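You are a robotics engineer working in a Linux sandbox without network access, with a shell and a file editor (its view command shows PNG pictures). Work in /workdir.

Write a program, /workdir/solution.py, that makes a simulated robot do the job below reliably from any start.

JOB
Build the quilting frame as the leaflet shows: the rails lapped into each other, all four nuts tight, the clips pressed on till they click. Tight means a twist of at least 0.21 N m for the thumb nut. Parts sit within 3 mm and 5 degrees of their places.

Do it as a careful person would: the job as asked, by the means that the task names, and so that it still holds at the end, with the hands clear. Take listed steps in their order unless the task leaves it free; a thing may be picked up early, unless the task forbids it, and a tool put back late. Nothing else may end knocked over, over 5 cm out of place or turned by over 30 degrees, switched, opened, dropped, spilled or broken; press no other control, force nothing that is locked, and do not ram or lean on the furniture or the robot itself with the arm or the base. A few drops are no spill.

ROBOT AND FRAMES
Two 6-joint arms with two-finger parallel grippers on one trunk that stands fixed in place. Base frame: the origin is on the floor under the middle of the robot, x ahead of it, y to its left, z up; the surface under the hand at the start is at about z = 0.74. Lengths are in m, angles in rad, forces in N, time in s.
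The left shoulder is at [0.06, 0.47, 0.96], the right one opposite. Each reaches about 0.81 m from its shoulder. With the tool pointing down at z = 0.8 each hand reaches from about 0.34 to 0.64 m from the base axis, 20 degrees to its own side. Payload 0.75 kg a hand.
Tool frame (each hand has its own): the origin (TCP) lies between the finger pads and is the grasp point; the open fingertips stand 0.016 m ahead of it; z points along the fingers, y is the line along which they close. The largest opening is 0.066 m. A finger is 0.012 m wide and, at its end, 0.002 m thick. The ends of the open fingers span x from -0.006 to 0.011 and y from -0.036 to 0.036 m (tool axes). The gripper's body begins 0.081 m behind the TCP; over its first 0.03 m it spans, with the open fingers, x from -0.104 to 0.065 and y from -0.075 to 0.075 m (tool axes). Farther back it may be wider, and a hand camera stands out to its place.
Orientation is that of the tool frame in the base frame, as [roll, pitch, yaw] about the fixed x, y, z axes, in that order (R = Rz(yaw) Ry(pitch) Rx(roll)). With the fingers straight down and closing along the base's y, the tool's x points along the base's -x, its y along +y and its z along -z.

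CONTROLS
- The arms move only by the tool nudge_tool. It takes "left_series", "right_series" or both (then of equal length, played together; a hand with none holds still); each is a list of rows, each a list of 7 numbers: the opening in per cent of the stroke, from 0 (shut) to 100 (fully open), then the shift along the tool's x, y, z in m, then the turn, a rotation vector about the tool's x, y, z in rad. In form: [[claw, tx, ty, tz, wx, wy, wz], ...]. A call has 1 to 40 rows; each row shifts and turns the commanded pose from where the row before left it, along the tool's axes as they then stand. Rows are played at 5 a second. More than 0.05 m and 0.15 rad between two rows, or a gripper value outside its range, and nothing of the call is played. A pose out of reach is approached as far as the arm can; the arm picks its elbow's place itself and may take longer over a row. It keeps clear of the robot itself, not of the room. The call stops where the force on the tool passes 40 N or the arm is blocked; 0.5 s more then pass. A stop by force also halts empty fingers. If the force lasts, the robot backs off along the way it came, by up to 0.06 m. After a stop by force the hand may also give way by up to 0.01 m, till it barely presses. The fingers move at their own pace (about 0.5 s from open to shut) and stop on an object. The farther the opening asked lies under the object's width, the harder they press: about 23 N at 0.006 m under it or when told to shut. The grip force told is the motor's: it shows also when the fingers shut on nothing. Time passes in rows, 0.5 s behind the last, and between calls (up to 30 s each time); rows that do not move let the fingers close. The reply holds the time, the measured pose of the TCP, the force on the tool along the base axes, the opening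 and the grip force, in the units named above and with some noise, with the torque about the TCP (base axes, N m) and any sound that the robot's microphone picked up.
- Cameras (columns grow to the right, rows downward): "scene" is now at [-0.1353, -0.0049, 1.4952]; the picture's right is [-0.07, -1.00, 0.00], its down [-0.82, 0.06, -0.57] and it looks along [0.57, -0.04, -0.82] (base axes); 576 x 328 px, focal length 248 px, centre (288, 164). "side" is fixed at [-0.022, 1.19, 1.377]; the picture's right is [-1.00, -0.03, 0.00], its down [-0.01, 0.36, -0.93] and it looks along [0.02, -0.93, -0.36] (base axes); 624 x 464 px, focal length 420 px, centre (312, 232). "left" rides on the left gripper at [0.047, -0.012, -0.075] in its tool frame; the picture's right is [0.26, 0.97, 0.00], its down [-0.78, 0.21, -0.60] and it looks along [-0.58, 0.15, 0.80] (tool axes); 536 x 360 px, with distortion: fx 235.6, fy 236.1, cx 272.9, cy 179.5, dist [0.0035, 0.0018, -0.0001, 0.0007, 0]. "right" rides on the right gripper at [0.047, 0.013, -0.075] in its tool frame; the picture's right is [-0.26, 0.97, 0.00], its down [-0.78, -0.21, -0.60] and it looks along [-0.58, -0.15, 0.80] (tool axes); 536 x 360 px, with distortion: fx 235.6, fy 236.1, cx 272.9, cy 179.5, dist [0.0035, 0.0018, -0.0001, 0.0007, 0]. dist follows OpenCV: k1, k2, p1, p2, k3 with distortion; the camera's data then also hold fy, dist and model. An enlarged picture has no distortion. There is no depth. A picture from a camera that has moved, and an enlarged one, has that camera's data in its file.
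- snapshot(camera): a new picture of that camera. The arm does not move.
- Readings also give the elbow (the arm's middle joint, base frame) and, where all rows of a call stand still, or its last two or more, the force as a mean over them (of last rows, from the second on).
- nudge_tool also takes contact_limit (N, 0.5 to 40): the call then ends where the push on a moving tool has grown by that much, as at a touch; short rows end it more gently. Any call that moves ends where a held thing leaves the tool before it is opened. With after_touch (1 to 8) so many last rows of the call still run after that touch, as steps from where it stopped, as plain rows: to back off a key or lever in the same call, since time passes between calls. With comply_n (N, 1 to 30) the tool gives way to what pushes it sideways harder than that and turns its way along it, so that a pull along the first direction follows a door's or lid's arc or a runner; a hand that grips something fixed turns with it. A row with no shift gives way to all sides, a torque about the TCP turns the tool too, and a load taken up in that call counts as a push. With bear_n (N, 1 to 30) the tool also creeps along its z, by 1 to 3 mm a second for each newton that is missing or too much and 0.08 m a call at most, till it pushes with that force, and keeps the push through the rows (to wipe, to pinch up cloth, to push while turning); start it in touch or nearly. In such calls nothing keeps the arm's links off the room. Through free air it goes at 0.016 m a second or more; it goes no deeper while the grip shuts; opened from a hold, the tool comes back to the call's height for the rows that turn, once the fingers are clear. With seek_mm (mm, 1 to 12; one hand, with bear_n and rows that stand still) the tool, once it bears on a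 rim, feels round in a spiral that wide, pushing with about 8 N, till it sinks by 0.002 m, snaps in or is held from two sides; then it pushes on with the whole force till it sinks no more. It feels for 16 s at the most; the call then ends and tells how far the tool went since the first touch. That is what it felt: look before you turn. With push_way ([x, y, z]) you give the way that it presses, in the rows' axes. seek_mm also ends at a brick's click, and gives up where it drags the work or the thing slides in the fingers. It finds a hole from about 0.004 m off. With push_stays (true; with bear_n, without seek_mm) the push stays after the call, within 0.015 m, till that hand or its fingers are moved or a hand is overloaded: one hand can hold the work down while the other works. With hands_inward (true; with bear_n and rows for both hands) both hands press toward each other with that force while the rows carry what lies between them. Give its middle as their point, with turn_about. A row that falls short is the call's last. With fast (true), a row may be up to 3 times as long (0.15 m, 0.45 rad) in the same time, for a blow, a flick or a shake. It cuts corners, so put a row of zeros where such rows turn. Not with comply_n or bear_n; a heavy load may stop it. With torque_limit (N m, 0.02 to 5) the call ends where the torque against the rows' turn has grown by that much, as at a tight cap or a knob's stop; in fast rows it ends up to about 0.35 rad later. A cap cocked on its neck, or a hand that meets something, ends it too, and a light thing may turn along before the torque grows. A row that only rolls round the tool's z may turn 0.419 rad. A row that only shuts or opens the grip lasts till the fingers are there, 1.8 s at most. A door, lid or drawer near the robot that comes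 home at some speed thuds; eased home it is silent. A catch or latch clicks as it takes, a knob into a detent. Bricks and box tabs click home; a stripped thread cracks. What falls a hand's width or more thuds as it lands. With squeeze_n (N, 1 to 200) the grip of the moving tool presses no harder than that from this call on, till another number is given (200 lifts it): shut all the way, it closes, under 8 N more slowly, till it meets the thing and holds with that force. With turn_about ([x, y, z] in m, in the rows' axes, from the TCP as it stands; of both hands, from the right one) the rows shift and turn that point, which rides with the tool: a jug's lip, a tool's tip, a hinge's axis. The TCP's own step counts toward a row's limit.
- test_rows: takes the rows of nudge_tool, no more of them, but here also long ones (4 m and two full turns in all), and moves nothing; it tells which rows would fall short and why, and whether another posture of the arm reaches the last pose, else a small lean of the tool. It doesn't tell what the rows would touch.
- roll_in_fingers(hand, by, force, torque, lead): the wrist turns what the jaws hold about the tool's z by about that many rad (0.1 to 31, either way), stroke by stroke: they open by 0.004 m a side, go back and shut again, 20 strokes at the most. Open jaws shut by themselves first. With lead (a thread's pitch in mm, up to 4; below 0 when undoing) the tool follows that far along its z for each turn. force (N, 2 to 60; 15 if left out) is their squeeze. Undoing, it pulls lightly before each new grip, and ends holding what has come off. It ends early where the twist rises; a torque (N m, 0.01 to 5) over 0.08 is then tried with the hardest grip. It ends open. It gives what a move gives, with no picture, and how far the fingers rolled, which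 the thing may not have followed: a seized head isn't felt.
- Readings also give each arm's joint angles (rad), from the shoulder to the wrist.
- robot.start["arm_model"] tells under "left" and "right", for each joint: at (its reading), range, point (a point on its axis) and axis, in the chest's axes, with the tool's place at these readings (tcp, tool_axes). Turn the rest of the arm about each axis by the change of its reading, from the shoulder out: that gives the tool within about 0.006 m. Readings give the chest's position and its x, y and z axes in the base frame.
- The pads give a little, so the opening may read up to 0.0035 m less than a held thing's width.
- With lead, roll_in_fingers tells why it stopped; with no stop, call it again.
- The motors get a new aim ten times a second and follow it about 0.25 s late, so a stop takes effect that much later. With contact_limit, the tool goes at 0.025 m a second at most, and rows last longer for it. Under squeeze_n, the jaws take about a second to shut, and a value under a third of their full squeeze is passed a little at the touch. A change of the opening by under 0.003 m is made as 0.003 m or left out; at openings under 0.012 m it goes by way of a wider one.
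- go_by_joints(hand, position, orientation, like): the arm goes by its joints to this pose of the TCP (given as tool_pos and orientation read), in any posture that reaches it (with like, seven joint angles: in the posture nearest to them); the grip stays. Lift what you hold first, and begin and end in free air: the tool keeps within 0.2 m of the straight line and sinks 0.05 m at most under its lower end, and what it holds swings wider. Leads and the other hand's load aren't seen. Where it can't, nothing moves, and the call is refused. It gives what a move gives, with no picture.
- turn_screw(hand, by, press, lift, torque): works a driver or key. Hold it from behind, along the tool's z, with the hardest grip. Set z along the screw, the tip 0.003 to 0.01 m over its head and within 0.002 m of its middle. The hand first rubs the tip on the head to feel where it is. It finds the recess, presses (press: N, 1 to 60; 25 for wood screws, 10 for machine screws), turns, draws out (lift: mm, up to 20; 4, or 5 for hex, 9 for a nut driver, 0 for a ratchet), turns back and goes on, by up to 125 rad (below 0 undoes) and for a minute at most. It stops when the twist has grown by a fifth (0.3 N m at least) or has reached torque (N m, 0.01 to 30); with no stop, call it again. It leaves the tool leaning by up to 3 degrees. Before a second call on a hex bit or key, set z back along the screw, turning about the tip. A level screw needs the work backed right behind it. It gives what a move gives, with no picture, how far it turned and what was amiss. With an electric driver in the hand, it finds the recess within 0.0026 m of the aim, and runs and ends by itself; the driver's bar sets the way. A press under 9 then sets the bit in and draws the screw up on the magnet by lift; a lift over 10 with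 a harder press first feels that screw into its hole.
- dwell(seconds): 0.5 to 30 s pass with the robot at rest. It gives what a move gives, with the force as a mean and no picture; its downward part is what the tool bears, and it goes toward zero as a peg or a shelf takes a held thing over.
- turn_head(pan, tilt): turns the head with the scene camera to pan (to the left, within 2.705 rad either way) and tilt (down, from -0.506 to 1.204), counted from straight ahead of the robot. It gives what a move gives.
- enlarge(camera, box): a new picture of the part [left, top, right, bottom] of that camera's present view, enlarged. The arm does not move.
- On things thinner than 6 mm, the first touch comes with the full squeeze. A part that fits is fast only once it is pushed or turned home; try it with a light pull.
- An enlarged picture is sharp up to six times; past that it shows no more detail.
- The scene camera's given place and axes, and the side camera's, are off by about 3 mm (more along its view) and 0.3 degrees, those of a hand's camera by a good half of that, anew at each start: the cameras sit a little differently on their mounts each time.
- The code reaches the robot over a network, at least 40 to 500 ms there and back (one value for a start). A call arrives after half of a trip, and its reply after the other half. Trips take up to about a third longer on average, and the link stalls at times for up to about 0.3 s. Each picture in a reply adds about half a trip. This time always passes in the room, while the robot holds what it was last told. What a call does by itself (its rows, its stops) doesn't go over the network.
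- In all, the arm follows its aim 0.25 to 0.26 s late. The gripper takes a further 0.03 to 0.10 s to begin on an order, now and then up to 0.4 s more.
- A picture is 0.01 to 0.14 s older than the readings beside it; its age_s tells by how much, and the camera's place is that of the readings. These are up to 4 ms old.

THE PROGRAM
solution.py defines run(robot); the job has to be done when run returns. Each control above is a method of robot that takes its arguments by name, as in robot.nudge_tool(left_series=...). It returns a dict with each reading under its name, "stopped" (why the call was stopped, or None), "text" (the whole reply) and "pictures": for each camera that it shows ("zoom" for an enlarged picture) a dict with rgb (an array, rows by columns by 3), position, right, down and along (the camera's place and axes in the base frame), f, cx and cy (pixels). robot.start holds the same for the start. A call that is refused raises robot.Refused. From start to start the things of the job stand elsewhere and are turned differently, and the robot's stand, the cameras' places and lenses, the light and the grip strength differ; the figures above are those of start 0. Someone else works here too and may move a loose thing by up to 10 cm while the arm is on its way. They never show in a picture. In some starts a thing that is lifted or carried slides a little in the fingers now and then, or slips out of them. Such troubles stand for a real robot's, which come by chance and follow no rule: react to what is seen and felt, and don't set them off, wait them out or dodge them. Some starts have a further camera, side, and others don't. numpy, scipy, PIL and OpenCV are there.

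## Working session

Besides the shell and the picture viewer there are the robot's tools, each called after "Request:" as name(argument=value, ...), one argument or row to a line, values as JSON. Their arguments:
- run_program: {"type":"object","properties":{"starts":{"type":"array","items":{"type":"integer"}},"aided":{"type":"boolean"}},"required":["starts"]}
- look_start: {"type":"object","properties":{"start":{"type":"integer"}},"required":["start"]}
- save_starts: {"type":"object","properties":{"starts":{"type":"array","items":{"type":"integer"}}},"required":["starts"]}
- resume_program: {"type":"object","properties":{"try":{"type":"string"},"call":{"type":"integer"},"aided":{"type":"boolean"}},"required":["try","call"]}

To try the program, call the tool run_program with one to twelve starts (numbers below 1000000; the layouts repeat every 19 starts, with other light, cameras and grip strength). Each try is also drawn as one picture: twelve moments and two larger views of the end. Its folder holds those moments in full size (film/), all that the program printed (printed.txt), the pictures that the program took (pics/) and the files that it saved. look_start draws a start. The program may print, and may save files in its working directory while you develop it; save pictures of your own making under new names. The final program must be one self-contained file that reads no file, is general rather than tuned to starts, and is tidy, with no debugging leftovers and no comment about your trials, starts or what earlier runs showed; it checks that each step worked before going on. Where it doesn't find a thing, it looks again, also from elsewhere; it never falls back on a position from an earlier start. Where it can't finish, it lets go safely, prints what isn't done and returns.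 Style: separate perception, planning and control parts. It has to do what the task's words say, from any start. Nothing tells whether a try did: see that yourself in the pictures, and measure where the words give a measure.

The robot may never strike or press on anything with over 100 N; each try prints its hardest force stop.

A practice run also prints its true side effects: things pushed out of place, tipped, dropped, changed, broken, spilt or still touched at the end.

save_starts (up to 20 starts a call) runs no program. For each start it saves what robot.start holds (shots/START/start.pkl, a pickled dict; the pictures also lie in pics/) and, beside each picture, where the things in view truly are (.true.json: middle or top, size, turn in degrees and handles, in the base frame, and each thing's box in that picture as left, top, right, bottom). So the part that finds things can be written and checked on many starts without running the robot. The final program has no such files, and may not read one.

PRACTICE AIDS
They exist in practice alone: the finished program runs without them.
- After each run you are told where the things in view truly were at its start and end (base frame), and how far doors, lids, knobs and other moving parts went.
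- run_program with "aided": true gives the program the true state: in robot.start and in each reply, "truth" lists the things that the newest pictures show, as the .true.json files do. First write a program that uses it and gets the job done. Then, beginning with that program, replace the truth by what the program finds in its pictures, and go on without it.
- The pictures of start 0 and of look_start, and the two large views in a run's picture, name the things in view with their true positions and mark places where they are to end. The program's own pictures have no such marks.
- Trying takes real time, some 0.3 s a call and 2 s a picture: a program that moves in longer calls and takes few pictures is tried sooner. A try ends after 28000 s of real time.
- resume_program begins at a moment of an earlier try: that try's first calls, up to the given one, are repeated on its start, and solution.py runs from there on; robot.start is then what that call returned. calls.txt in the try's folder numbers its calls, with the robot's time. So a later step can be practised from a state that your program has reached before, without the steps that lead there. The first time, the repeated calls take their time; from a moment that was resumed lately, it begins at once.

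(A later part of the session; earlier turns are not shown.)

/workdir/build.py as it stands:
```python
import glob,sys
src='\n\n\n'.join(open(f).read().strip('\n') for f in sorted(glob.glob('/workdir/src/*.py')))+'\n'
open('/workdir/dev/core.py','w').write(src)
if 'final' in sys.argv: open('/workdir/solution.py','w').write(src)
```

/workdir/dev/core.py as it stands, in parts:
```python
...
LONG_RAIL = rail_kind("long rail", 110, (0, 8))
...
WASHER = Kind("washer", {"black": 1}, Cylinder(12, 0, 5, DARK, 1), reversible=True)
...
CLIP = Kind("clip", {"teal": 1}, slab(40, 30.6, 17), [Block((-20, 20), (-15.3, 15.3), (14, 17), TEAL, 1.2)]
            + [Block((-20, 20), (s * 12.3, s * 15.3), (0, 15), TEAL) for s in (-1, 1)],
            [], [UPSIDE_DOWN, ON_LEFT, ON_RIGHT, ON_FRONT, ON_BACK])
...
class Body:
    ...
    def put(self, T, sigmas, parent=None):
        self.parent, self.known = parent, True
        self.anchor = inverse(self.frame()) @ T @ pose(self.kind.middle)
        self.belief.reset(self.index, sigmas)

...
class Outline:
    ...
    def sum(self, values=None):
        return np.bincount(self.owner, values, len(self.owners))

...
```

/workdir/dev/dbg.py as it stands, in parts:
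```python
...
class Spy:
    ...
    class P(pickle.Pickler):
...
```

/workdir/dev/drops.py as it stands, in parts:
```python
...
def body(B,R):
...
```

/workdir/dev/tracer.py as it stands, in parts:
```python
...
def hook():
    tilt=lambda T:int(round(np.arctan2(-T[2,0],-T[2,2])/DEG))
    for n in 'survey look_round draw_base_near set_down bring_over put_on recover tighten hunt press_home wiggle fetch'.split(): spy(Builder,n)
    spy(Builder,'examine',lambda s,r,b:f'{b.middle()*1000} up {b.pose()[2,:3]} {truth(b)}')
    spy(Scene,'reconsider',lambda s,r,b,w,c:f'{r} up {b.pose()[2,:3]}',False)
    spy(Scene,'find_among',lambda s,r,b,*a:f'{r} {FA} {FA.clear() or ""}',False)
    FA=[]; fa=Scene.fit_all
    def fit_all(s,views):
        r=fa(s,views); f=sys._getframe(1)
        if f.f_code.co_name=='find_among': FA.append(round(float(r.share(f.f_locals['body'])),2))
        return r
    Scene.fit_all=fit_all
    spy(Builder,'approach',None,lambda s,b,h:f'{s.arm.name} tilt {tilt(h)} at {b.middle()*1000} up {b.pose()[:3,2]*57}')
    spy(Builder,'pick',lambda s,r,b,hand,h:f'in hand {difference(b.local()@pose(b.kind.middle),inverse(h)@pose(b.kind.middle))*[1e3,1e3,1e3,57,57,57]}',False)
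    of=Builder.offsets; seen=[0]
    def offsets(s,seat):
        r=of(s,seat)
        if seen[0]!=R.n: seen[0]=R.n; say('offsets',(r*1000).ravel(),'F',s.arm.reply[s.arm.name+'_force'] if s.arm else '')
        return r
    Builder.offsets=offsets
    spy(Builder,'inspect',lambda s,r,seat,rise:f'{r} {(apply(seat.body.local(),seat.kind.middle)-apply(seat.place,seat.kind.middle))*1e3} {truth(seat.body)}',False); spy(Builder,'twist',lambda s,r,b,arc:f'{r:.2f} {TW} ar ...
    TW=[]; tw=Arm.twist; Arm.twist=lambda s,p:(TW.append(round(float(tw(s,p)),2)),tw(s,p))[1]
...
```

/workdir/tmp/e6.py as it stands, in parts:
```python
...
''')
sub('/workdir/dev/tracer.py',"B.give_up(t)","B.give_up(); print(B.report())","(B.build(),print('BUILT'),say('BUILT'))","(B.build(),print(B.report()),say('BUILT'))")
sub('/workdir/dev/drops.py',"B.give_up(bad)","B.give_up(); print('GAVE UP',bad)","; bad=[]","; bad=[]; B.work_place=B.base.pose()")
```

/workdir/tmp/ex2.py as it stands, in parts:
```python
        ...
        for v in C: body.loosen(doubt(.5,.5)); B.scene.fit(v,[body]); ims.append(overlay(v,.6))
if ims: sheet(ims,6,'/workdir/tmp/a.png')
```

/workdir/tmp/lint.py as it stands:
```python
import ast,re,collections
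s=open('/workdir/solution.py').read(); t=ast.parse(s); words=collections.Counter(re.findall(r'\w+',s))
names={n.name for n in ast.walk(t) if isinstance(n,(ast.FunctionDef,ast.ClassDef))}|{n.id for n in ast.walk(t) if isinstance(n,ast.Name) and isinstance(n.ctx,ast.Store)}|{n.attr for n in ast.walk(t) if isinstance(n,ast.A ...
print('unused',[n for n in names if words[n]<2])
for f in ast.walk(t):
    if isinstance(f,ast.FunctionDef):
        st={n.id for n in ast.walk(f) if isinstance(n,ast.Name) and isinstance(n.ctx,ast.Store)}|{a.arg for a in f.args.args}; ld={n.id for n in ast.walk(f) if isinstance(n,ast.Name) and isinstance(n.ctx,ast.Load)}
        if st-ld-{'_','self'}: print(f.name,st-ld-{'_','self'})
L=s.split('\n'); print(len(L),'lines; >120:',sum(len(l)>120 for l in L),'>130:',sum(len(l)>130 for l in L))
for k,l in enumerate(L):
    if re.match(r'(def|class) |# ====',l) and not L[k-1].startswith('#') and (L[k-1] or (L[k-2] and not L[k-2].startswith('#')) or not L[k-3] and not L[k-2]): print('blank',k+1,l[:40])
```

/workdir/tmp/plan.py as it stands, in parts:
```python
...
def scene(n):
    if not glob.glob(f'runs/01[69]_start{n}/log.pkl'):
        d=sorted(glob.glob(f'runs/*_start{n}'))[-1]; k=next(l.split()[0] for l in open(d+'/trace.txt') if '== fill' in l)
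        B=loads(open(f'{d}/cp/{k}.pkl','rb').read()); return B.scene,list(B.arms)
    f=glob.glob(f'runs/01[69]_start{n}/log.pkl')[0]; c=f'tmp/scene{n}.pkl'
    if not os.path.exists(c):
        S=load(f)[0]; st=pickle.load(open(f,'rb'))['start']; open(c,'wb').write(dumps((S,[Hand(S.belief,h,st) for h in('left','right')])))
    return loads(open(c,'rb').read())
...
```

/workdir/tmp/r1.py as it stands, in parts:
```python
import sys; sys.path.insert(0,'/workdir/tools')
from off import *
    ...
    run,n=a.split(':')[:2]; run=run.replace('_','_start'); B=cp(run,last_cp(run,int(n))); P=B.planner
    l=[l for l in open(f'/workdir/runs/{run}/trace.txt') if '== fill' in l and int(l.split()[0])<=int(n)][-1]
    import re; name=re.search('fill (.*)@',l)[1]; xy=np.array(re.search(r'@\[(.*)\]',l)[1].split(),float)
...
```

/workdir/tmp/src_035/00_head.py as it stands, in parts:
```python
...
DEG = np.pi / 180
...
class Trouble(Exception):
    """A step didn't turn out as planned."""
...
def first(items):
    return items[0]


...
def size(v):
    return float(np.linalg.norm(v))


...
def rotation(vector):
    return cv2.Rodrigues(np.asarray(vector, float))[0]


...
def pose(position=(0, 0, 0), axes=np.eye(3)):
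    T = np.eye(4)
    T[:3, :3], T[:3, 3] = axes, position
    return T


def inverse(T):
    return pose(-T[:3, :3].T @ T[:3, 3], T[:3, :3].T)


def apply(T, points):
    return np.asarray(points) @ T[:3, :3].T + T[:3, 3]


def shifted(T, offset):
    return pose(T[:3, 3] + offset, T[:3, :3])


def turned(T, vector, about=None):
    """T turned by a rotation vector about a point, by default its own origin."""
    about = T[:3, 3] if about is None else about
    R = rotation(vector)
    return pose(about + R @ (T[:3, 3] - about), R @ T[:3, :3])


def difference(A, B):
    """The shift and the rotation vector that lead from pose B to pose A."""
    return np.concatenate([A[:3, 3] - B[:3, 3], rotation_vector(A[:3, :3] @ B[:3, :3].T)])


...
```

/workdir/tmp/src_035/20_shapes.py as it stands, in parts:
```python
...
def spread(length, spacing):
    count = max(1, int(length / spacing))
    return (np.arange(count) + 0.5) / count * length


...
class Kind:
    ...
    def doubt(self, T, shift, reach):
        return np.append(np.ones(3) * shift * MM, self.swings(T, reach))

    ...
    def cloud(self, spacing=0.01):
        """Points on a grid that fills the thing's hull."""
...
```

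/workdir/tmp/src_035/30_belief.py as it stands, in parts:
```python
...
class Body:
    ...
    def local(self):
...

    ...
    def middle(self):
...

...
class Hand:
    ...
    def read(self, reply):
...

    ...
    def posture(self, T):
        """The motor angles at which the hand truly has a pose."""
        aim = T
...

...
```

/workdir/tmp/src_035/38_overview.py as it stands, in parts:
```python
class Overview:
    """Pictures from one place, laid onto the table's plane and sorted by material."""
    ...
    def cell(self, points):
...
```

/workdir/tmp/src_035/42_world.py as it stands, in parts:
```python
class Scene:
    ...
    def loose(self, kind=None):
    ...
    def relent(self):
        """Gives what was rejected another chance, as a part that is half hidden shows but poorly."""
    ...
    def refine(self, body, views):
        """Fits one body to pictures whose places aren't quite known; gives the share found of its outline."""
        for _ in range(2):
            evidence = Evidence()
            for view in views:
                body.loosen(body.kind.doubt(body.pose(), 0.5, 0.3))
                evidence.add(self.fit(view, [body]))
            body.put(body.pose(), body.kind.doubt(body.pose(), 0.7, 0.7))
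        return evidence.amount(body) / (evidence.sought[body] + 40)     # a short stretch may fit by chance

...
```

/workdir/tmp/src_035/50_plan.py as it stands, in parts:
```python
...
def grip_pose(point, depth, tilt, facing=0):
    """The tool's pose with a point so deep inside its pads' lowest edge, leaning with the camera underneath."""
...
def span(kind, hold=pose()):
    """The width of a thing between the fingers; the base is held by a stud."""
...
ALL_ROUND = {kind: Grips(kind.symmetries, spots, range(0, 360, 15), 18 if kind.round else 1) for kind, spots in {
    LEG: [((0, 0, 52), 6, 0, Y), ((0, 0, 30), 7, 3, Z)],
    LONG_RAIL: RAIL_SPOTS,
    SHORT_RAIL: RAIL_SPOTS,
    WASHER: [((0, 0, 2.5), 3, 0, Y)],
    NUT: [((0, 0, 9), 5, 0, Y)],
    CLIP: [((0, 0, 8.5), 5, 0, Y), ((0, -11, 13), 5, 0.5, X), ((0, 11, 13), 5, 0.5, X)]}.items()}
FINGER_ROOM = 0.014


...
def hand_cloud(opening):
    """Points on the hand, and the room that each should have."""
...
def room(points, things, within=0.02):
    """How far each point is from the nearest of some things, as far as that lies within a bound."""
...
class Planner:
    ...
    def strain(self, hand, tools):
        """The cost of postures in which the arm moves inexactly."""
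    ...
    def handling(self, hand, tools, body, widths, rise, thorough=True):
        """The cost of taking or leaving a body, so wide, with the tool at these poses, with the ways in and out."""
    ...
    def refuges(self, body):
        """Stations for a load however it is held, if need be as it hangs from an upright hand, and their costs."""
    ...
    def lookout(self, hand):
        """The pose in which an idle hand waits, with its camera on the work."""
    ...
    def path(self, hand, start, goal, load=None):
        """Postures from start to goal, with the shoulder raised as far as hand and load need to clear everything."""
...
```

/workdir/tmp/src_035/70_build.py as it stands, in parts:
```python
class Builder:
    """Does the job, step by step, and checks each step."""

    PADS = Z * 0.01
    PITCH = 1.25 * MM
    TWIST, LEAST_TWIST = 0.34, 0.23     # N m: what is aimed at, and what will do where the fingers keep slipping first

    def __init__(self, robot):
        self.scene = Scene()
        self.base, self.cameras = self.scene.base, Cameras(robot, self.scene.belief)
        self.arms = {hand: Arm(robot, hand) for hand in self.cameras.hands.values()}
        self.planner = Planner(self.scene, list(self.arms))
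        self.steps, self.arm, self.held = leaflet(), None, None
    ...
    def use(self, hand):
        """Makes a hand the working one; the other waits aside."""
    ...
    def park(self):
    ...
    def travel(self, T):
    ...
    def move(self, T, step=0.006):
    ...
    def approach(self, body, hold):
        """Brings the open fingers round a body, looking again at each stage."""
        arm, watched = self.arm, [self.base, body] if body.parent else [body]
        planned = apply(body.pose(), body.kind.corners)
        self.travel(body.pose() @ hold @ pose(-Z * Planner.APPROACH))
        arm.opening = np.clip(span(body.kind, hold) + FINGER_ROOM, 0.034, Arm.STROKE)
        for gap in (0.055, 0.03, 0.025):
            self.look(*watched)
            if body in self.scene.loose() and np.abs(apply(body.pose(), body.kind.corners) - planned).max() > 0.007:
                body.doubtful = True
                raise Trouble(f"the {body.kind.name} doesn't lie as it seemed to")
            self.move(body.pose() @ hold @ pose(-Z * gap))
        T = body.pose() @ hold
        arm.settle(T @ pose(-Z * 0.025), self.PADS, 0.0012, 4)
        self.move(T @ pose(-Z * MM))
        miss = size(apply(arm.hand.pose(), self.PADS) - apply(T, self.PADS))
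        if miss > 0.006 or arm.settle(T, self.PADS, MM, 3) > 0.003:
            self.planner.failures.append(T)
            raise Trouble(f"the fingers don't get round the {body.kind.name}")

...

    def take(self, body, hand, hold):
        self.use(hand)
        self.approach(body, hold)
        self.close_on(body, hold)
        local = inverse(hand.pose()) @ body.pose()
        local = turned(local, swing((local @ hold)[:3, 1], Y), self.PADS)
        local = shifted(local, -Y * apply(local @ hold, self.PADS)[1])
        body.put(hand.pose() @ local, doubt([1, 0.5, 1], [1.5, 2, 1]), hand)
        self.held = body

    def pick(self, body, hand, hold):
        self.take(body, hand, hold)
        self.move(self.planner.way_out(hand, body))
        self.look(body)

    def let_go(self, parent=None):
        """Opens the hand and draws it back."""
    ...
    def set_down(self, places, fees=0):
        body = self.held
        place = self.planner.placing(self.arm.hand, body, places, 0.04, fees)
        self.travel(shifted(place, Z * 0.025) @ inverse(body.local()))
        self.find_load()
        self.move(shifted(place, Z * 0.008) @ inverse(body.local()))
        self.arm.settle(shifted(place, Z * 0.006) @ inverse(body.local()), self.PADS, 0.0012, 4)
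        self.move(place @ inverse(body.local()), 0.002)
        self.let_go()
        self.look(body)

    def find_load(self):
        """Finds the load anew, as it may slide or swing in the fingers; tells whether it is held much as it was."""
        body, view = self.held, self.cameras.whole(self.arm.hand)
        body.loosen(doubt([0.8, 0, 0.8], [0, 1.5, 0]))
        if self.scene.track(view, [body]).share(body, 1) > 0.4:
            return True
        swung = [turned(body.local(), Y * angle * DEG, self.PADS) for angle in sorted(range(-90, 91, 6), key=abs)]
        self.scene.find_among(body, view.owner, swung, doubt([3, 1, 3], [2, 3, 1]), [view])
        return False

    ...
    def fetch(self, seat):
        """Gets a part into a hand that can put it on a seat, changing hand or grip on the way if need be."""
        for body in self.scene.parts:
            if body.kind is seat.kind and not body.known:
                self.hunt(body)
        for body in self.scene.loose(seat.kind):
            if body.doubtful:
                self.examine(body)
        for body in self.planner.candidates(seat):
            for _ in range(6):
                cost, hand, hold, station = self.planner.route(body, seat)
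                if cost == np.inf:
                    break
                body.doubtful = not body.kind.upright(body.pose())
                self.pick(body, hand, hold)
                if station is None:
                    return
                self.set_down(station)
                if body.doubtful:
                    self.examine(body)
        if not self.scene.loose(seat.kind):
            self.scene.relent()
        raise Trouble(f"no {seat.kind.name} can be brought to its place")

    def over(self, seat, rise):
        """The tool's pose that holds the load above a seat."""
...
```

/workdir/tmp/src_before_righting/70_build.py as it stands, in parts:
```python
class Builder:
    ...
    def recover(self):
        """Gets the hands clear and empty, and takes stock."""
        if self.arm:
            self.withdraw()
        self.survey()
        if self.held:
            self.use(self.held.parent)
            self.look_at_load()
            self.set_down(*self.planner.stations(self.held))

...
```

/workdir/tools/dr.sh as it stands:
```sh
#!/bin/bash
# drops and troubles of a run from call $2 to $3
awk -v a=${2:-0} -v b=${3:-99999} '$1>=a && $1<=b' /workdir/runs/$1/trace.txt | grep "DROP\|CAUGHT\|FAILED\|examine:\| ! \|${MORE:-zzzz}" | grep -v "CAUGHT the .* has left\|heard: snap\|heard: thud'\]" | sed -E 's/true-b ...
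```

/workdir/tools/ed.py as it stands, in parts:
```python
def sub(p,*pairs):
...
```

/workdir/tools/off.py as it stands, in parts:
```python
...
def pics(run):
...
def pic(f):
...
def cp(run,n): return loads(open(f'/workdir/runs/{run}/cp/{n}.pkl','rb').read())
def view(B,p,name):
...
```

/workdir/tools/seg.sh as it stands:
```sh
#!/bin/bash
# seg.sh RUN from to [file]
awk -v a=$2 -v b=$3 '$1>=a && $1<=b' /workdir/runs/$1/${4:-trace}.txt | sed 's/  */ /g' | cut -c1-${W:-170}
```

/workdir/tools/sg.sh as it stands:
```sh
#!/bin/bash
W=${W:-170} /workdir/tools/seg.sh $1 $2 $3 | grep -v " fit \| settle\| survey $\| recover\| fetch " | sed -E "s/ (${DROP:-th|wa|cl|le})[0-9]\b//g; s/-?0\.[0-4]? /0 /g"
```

```bash
cd /workdir; DROP=zz tools/sg.sh 035_start396 1073 1093 | cut -c1-150; awk '$1>=1080 && $1<=1092' runs/035_start396/moves.txt | sed -E 's/ T\[[^]]*\]//' | cut -c1-90; cat > tools/ovw.py <<'E'
"""head overviews at the ends of surveys: ovw.py RUN:n ... -> tmp/a.png"""
import sys; sys.path.insert(0,'/workdir/tools')
from off import *
ims=[]
for a in sys.argv[1:]:
    run,n=a.split(':'); run=run.replace('_','_start'); n=[int(l.split()[0]) for l in open(f'/workdir/runs/{run}/trace.txt') if 'survey:' in l and int(l.split()[0])>=int(n)][0]
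    B=cp(run,n); P=pics(run); o=Overview([view(B,pic(P[k]),'scene') for k in range(n-5,n+1)]); c,r=o.cell(B.base.middle()+X*.06).astype(int)
    im=cv2.resize(o.rgb.astype(np.uint8),None,fx=2,fy=2)
    for b in B.scene.loose(): cv2.polylines(im,[cv2.convexHull((2*o.cell(apply(b.pose(),b.kind.corners))).astype(np.int32))],True,(255,0,0),1)
    ims.append(cv2.getRectSubPix(im,(520,440),(2.*c+60,2.*r)))
while len(ims)%3: ims.append(0*ims[0])
cv2.imwrite('/workdir/tmp/a.png',np.vstack([np.hstack(ims[k:k+3]) for k in range(0,len(ims),3)])[...,::-1])
E
python3 tools/ovw.py 035_392:682 035_395:665 035_392:1224 035_395:1342 035_398:1186 035_396:1040; python3 tmp/r1.py 035_392:1236 035_395:1354 035_398:1228
```

```text
1073 1699 reconsider: True up [ 0 0 -1. ]
1073 1699 examine: [356.2 50.8 767.9] up [ 0 0 -1. ] 
1073 1699 approach clip10 left tilt -180 at [356.2 50.8 767.9] up [ 0 -3.5 -56.9]
1076 1736 look ba6 lo9 lo7 sh6 le9 cl9 cl9 th9 wa9 wa9 | clip10 [0 -0.7 0 0.8 0 -0.3]
1078 1738 look ba8 lo5 sh9 le9 cl9 cl9 th9 wa9 | clip10 [0 0 0 0 0 0.4]
1080 1741 look ba7 lo6 sh8 le9 cl9 th9 wa9 | clip10 [0 0 0 0 0 -0.]
1087 1752 look ba4 lo1 le2 cl2 cl5 th4 wa0 | clip10 [0 0 0 0 0 0.]
1087 1752 TROUBLE the clip isn't seen where it should be
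1087 1752 CAUGHT the clip isn't seen where it should be
1092 1760 ! ['heard: thud', 'stopped in row 11 (left hand): the arm was blocked (hand on something outsi'] [-3.3, 5.6, -4.7]
1093 1762 TROUBLE the arm was stopped: stopped in row 11 (left hand): the arm was blocked (hand on something outside); the commanded pose is now the m
1093 1762 CAUGHT the arm was stopped: stopped in row 11 (left hand): the arm was blocked (hand on something outside); the commanded pose is now the me
1081 1742 l rows1  p[0.3537, 0.0524, 0.8028] F[-0.5, 0.9, 2.0] w0.045 g0.0 
1082 1743 l rows2  p[0.3554, 0.0516, 0.8045] F[2.0, -3.3, -0.7] w0.045 g0.1 
1083 1745 l rows6  p[0.3565, 0.0515, 0.7814] F[0.9, -0.1, 0.9] w0.045 g0.0 
1084 1746 l rows2  p[0.3557, 0.0508, 0.7796] F[-1.6, 2.3, 1.4] w0.045 g0.0 
1085 1748 l rows2  p[0.3573, 0.0513, 0.7791] F[-1.1, 3.0, 1.7] w0.0302 g23.7 
1086 1752 l rows16  p[0.3554, 0.0589, 0.8429] F[2.5, -6.0, -14.0] w0.0302 g23.8 
1089 1754 l rows2  p[0.3561, 0.0597, 0.8445] F[-2.1, 1.5, -3.8] w0.0302 g24.3 
1090 1757 l rows9  p[0.3556, 0.0633, 0.8622] F[4.7, -5.0, -13.8] w0.0301 g24.2 
1092 1760 l rows38  p[0.379, 0.1049, 0.854] F[-3.3, 5.6, -4.7] w0.0302 g24.4 ['heard: thud
035_392:1236 clip [  0. -75.] [394.  40. 769.] [-0.01  0.01  1.  ]
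  start [inf inf] [0 0]  start [inf inf] [0 0]  goal [0.02 0.01] [6 6]
  route inf left None 1693 1s
035_395:1354 clip [  0. -75.] [ 517. -200.  769.] [-0.01 -0.03 -1.  ]
  start [inf inf] [0 0]  start [inf inf] [0 0]  goal [ inf 0.01] [0 7]
  route inf left None 1203 1s
035_398:1228 clip [-110.    0.] [453.  48. 748.] [ 0.01 -0.02 -1.  ]
  start [inf inf] [0 0]  start [inf inf] [0 0]  goal [ inf 0.02] [0 8]
  route inf left None 2150 1s
```

View /workdir/tmp/a.png

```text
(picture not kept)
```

```bash
cd /workdir; sed -n 20,112p src/00_head.py | grep -A3 "^def \(pose\|rotation\|turned\|moved\|shifted\|spread\|inverse\)" | grep -v '^--\|^$'; python3 - <<'E'
import sys; sys.path.insert(0,'tools')
from ed import sub
sub('42_','(evidence.sought[body] + 40)     # a short stretch may fit by chance','(evidence.sought[body] + 13 * len(views))    # a short stretch may fit by chance')
sub('50_','''    def way_out(self, hand, body):...<>...    def nearest_hand''','''    def any_hold(self, body):
        """A hand, a hold and a slant from it, with which a part that is hemmed in can just be pinched."""
        kind, T, random = body.kind, body.pose(), np.random.default_rng(len(self.failures))
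        usable, best = [hold for hold in np.vstack(ALL_ROUND[kind].poses) if (T @ hold)[2, 2] < -0.3], (np.inf,)
        for hand in self.hands * 8:
            liberties = random.uniform(-1, 1, (200, 4))
            along, up, rolls, spins = (liberties * [0.06 * kind.long, 0.45 * kind.extent.min(), 0.45, 0.35 * kind.small]).T
            holds = np.array([shifted(random.choice(usable), X * x + T[2, :3] * abs(z)) for x, z in zip(along, up)])
            slants = np.array([turned(pose(), X * roll + Z * spin, PADS) for roll, spin in zip(rolls, spins)])
            costs = self.handling(hand, T @ holds @ slants, body, span(kind, holds), 0.04) + np.sum(liberties ** 2, 1)
            best = min(best, (costs.min(), hand, holds[costs.argmin()], slants[costs.argmin()]), key=first)
        if best[0] == np.inf:
            raise Trouble(f"the {kind.name} can't be got at")
        return best[1:]

    def meeting(self, body, taker):
        """A pose in the air in which the other hand can take a held rail by its top, and that hand's hold."""
        given, random = inverse(body.local()), np.random.default_rng(0)
        beside = apply(given, PADS)[0] - np.copysign(0.045, apply(given, PADS)[0])
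        holds = [grip_pose(np.array([beside, 0, 0.0095]), 0.0065, 0, facing) for facing in (0, np.pi)]
        places = np.tile(pose(), (20000, 1, 1))
        places[:, :3, :3] = Rotation.random(len(places), random).as_matrix()
        places[:, :3, 3] = random.uniform((0.33, -0.15, 1.03), (0.48, 0.15, 1.12), (len(places), 3))
        costs = np.array([sum(self.strain(hand, places @ tool @ pose(-Z * gap))[0] for gap in (0, self.APPROACH)
                              for hand, tool in ((body.parent, given), (taker, hold))) for hold in holds])
        hold, place = best = np.unravel_index(np.argmin(costs), costs.shape)
        if costs[best] == np.inf:
            raise Trouble("the hands can't meet")
        return places[place], holds[hold]

    def way_out(self, hand, body):
        """The poses by which a hand lifts a body: straight up, but first aside where a rail hangs over it."""
        T, rails = hand.pose(), self.scene.rails()
        points = np.vstack([apply(T, hand_cloud(hand.width)[0]), apply(body.pose(), body.kind.cloud())])

        def clearance(step):
            way = np.vstack([np.linspace(0 * Z, step, 5), step + np.linspace(0 * Z, Z * 0.07, 8)]) + Z * 0.006
            return room(points + way[:, None], rails, 0.002).min()

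        fenced_in = body.kind.small and room(body.middle()[None], [self.scene.base], 0.03)[0] < 0.025
        if clearance(0 * Z) > 0 and not fenced_in:
            return [shifted(T, Z * 0.035)]
        around = [rotation(Z * angle) @ X * reach for reach in (0.01, 0.02, 0.04) for angle in spread(2 * np.pi, 0.4)]
        step = max([0 * Z, *around, -T[:3, 2] * self.APPROACH], key=clearance)
        return [shifted(T, step + Z * 0.006), shifted(T, step * [1, 1, 0] + Z * 0.085)]

    def nearest_hand''','FINGER_ROOM = 0.014\n','FINGER_ROOM, PADS = 0.014, Z * 0.01\n')
s=open('src/70_build.py').read().replace('    PADS = Z * 0.01\n','').replace('self.PADS','PADS'); open('src/70_build.py','w').write(s)
sub('70_','''    def take(self, body, hand, hold):
        self.use(hand)
        self.approach(body, hold)
''','''    def take(self, body, hand, hold, slant=pose()):
        self.use(hand)
        self.approach(body, hold @ slant)
''','''    def pick(self, body, hand, hold):
        self.take(body, hand, hold)
        self.move(self.planner.way_out(hand, body))
''','''    def pick(self, body, hand, hold, slant=pose()):
        self.take(body, hand, hold, slant)
        for T in self.planner.way_out(hand, body):
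            self.move(T)
''','''    def find_load(self):''','''    def put_aside(self):
        self.find_load()
        self.held.doubtful = True
        self.set_down(*self.planner.refuges(self.held))

    def hand_over(self):
        """Passes a rail to the other hand, which takes it from the opposite side."""
        body, (giver, taker) = self.held, sorted(self.arms.values(), key=lambda arm: arm is not self.arm)
        place, hold = self.planner.meeting(body, taker.hand)
        self.travel(place @ inverse(body.local()))
        self.find_load()
        self.arm, self.held = taker, None
        try:
            self.take(body, taker.hand, hold)
        finally:
            self.arm, self.held = giver if self.held else taker, None
            with contextlib.suppress(Trouble):
                self.let_go()
                self.park()
            self.arm, self.held = self.arms[body.parent], body

    def rescue(self, body):
        """Takes a part that lies awkwardly in any way and lays it in the open; a rail on its back is turned over."""
        body.doubtful = True
        self.pick(body, *self.planner.any_hold(body))
        if body.kind.long and body.local()[2, 2] > 0.3:
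            self.hand_over()
        self.put_aside()

    def find_load(self):''','''        if not self.scene.loose(seat.kind):
            self.scene.relent()
''','''        if self.scene.loose(seat.kind):
            self.rescue(first(self.scene.loose(seat.kind)))
        else:
            self.scene.relent()
''','''            body = self.held
            self.use(body.parent)
            self.find_load()
            body.doubtful = True
            self.set_down(*self.planner.refuges(body))
''','''            self.use(self.held.parent)
            self.put_aside()
''')
sub('/workdir/dev/tracer.py',"lambda s,r,b,hand,h:f'in hand","lambda s,r,b,hand,h,*a:f'in hand",'press_home wiggle fetch','press_home wiggle fetch rescue hand_over put_aside')
E
sed -i 's/^    def nearest_hand    def nearest_hand/    def nearest_hand/' src/50_plan.py; python3 build.py; cat > tmp/r2.py <<'E'
import sys; sys.path.insert(0,'/workdir/tools')
from off import *
for a,kind in (('380:485',LONG_RAIL),('389:441',LONG_RAIL),('397:390',LONG_RAIL),('392:1236',CLIP),('392:1236',WASHER),('395:1354',CLIP),('398:1228',CLIP)):
    run,n=a.split(':'); B=cp('035_start'+run,max(k for k in (int(f.split('/')[-1][:-4]) for f in glob.glob(f'/workdir/runs/035_start{run}/cp/*')) if k<=int(n))); P=B.planner
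    b=min(B.scene.loose(kind),key=lambda b:size(b.middle()-B.base.middle())); t=time.time()
    try:
        hand,hold,sl=P.any_hold(b); T=b.pose()@hold@sl
        print(a,kind.name,hand.name,'tip',apply(hold,Z*.016)*1e3,'slant',difference(sl,pose())[3:]/DEG,'z',T[:3,2],'cost',P.handling(hand,T[None],b,span(kind,hold),.04),'%.0fs'%(time.time()-t))
        hand.q=hand.posture(T); hand.width=span(kind,hold); b.put(b.pose(),doubt(1,1),hand); print('   out',[((W-hand.pose())[:3,3]*1e3).round() for W in P.way_out(hand,b)])
        if kind.long and b.local()[2,2]>.3:
            o=[h for h in B.arms if h is not hand][0]; t=time.time(); pl,h2=P.meeting(b,o); print('   meet',pl[:3,3],'rail',pl[:3,0],'A',(pl@inverse(b.local()))[:3,2],hand.posture(pl@inverse(b.local())),'B',(pl@h2)[:3,2],o.posture(pl@h2),o.posture(pl@h2@pose(-Z*.085)),'%.0fs'%(time.time()-t))
    except Trouble as e: print(a,e,b.middle())
print(hand.kinematics.__dict__.get('limits'),[h.posture(P.lookout(h)) for h in B.arms])
E
python3 tmp/r2.py
```

```text
def rotation(vector):
    return cv2.Rodrigues(np.asarray(vector, float))[0]
def rotation_vector(matrix):
    v = np.array([matrix[2, 1] - matrix[1, 2], matrix[0, 2] - matrix[2, 0], matrix[1, 0] - matrix[0, 1]]) / 2
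    sine, cosine = size(v), (np.trace(matrix) - 1) / 2
    if cosine < -0.9:
def pose(position=(0, 0, 0), axes=np.eye(3)):
    T = np.eye(4)
    T[:3, :3], T[:3, 3] = axes, position
    return T
def inverse(T):
    return pose(-T[:3, :3].T @ T[:3, 3], T[:3, :3].T)
def shifted(T, offset):
    return pose(T[:3, 3] + offset, T[:3, :3])
def turned(T, vector, about=None):
    """T turned by a rotation vector about a point, by default its own origin."""
    about = T[:3, 3] if about is None else about
    R = rotation(vector)
def moved(T, step):
    return pose(T[:3, 3] + step[:3], rotation(step[3:]) @ T[:3, :3])
380:485 long rail left tip [-29.52   0.11   8.69] slant [-0.48  0.    0.  ] z [ 0.71  0.06 -0.71] cost [1.16] 0s
   out [array([ 0.,  0., 35.])]
389:441 long rail left tip [-26.54   2.44   4.59] slant [19.83  0.    0.  ] z [ 0.55  0.3  -0.78] cost [0.58] 1s
   out [array([ 0.,  0., 35.])]
   meet [ 0.45 -0.04  1.05] rail [ 0.95 -0.31 -0.02] A [ 0.21 -0.85 -0.49] [-0.78  0.35  1.43 -0.96  0.63  0.06] B [ 0.24  0.79 -0.56] [0.64 0.26 1.53 0.9  0.65 0.42] [0.52 0.05 1.65 0.88 0.79 0.42] 0s
397:390 long rail left tip [ 8.67 -0.07 11.89] slant [11.66  0.    0.  ] z [ 0.25  0.   -0.97] cost [0.05] 1s
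   out [array([ 0.,  0., 35.])]
   meet [ 0.37 -0.09  1.05] rail [ 0.65 -0.22 -0.73] A [ 0.09 -1.    0.04] [-0.91  0.54  1.55 -2.21  0.77 -0.04] B [ 0.24  0.97 -0.09] [ 0.66 -0.06  2.23  2.05  0.8   0.1 ] [ 0.42 -0.27  2.41  1.84  0.97  0.23] 0s
392:1236 clip left tip [-1.15  0.03  7.71] slant [ -6.05   0.   -12.72] z [ 0.17  0.22 -0.96] cost [4.25] 1s
   out [array([0., 0., 6.]), array([ 0.,  0., 85.])]
392:1236 the washer can't be got at [ 0.48 -0.03  0.76]
395:1354 clip right tip [-0.03  7.14 12.86] slant [-4.14  0.   12.3 ] z [ 0.23 -0.2  -0.95] cost [4.32] 1s
   out [array([0., 0., 6.]), array([ 0.,  0., 85.])]
398:1228 clip left tip [ 4.69 -0.13  6.05] slant [-21.1    0.    -0.76] z [-0.31 -0.52 -0.8 ] cost [2.94] 1s
   out [array([ 0.,  0., 35.])]
None [array([ 0.62,  0.3 ,  1.6 , -0.81,  1.76,  2.12]), array([-0.6 ,  0.28,  1.64,  0.75,  1.71, -2.07])]
```

```bash
cd /workdir && python3 build.py && python3 tmp/lint.py; cat solution.py; wc -l src/*.py
```

```text
unused ['run']
4 lines; >120: 0 >130: 0
import sys; sys.path.insert(0,'/workdir/dev')
from drops import *
run=main(body)
   112 src/00_head.py
    49 src/10_kin.py
   220 src/20_shapes.py
   288 src/30_belief.py
   206 src/35_fit.py
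   124 src/38_overview.py
    36 src/40_scene.py
   203 src/42_world.py
   466 src/50_plan.py
   143 src/60_arm.py
   578 src/70_build.py
  2425 total
```

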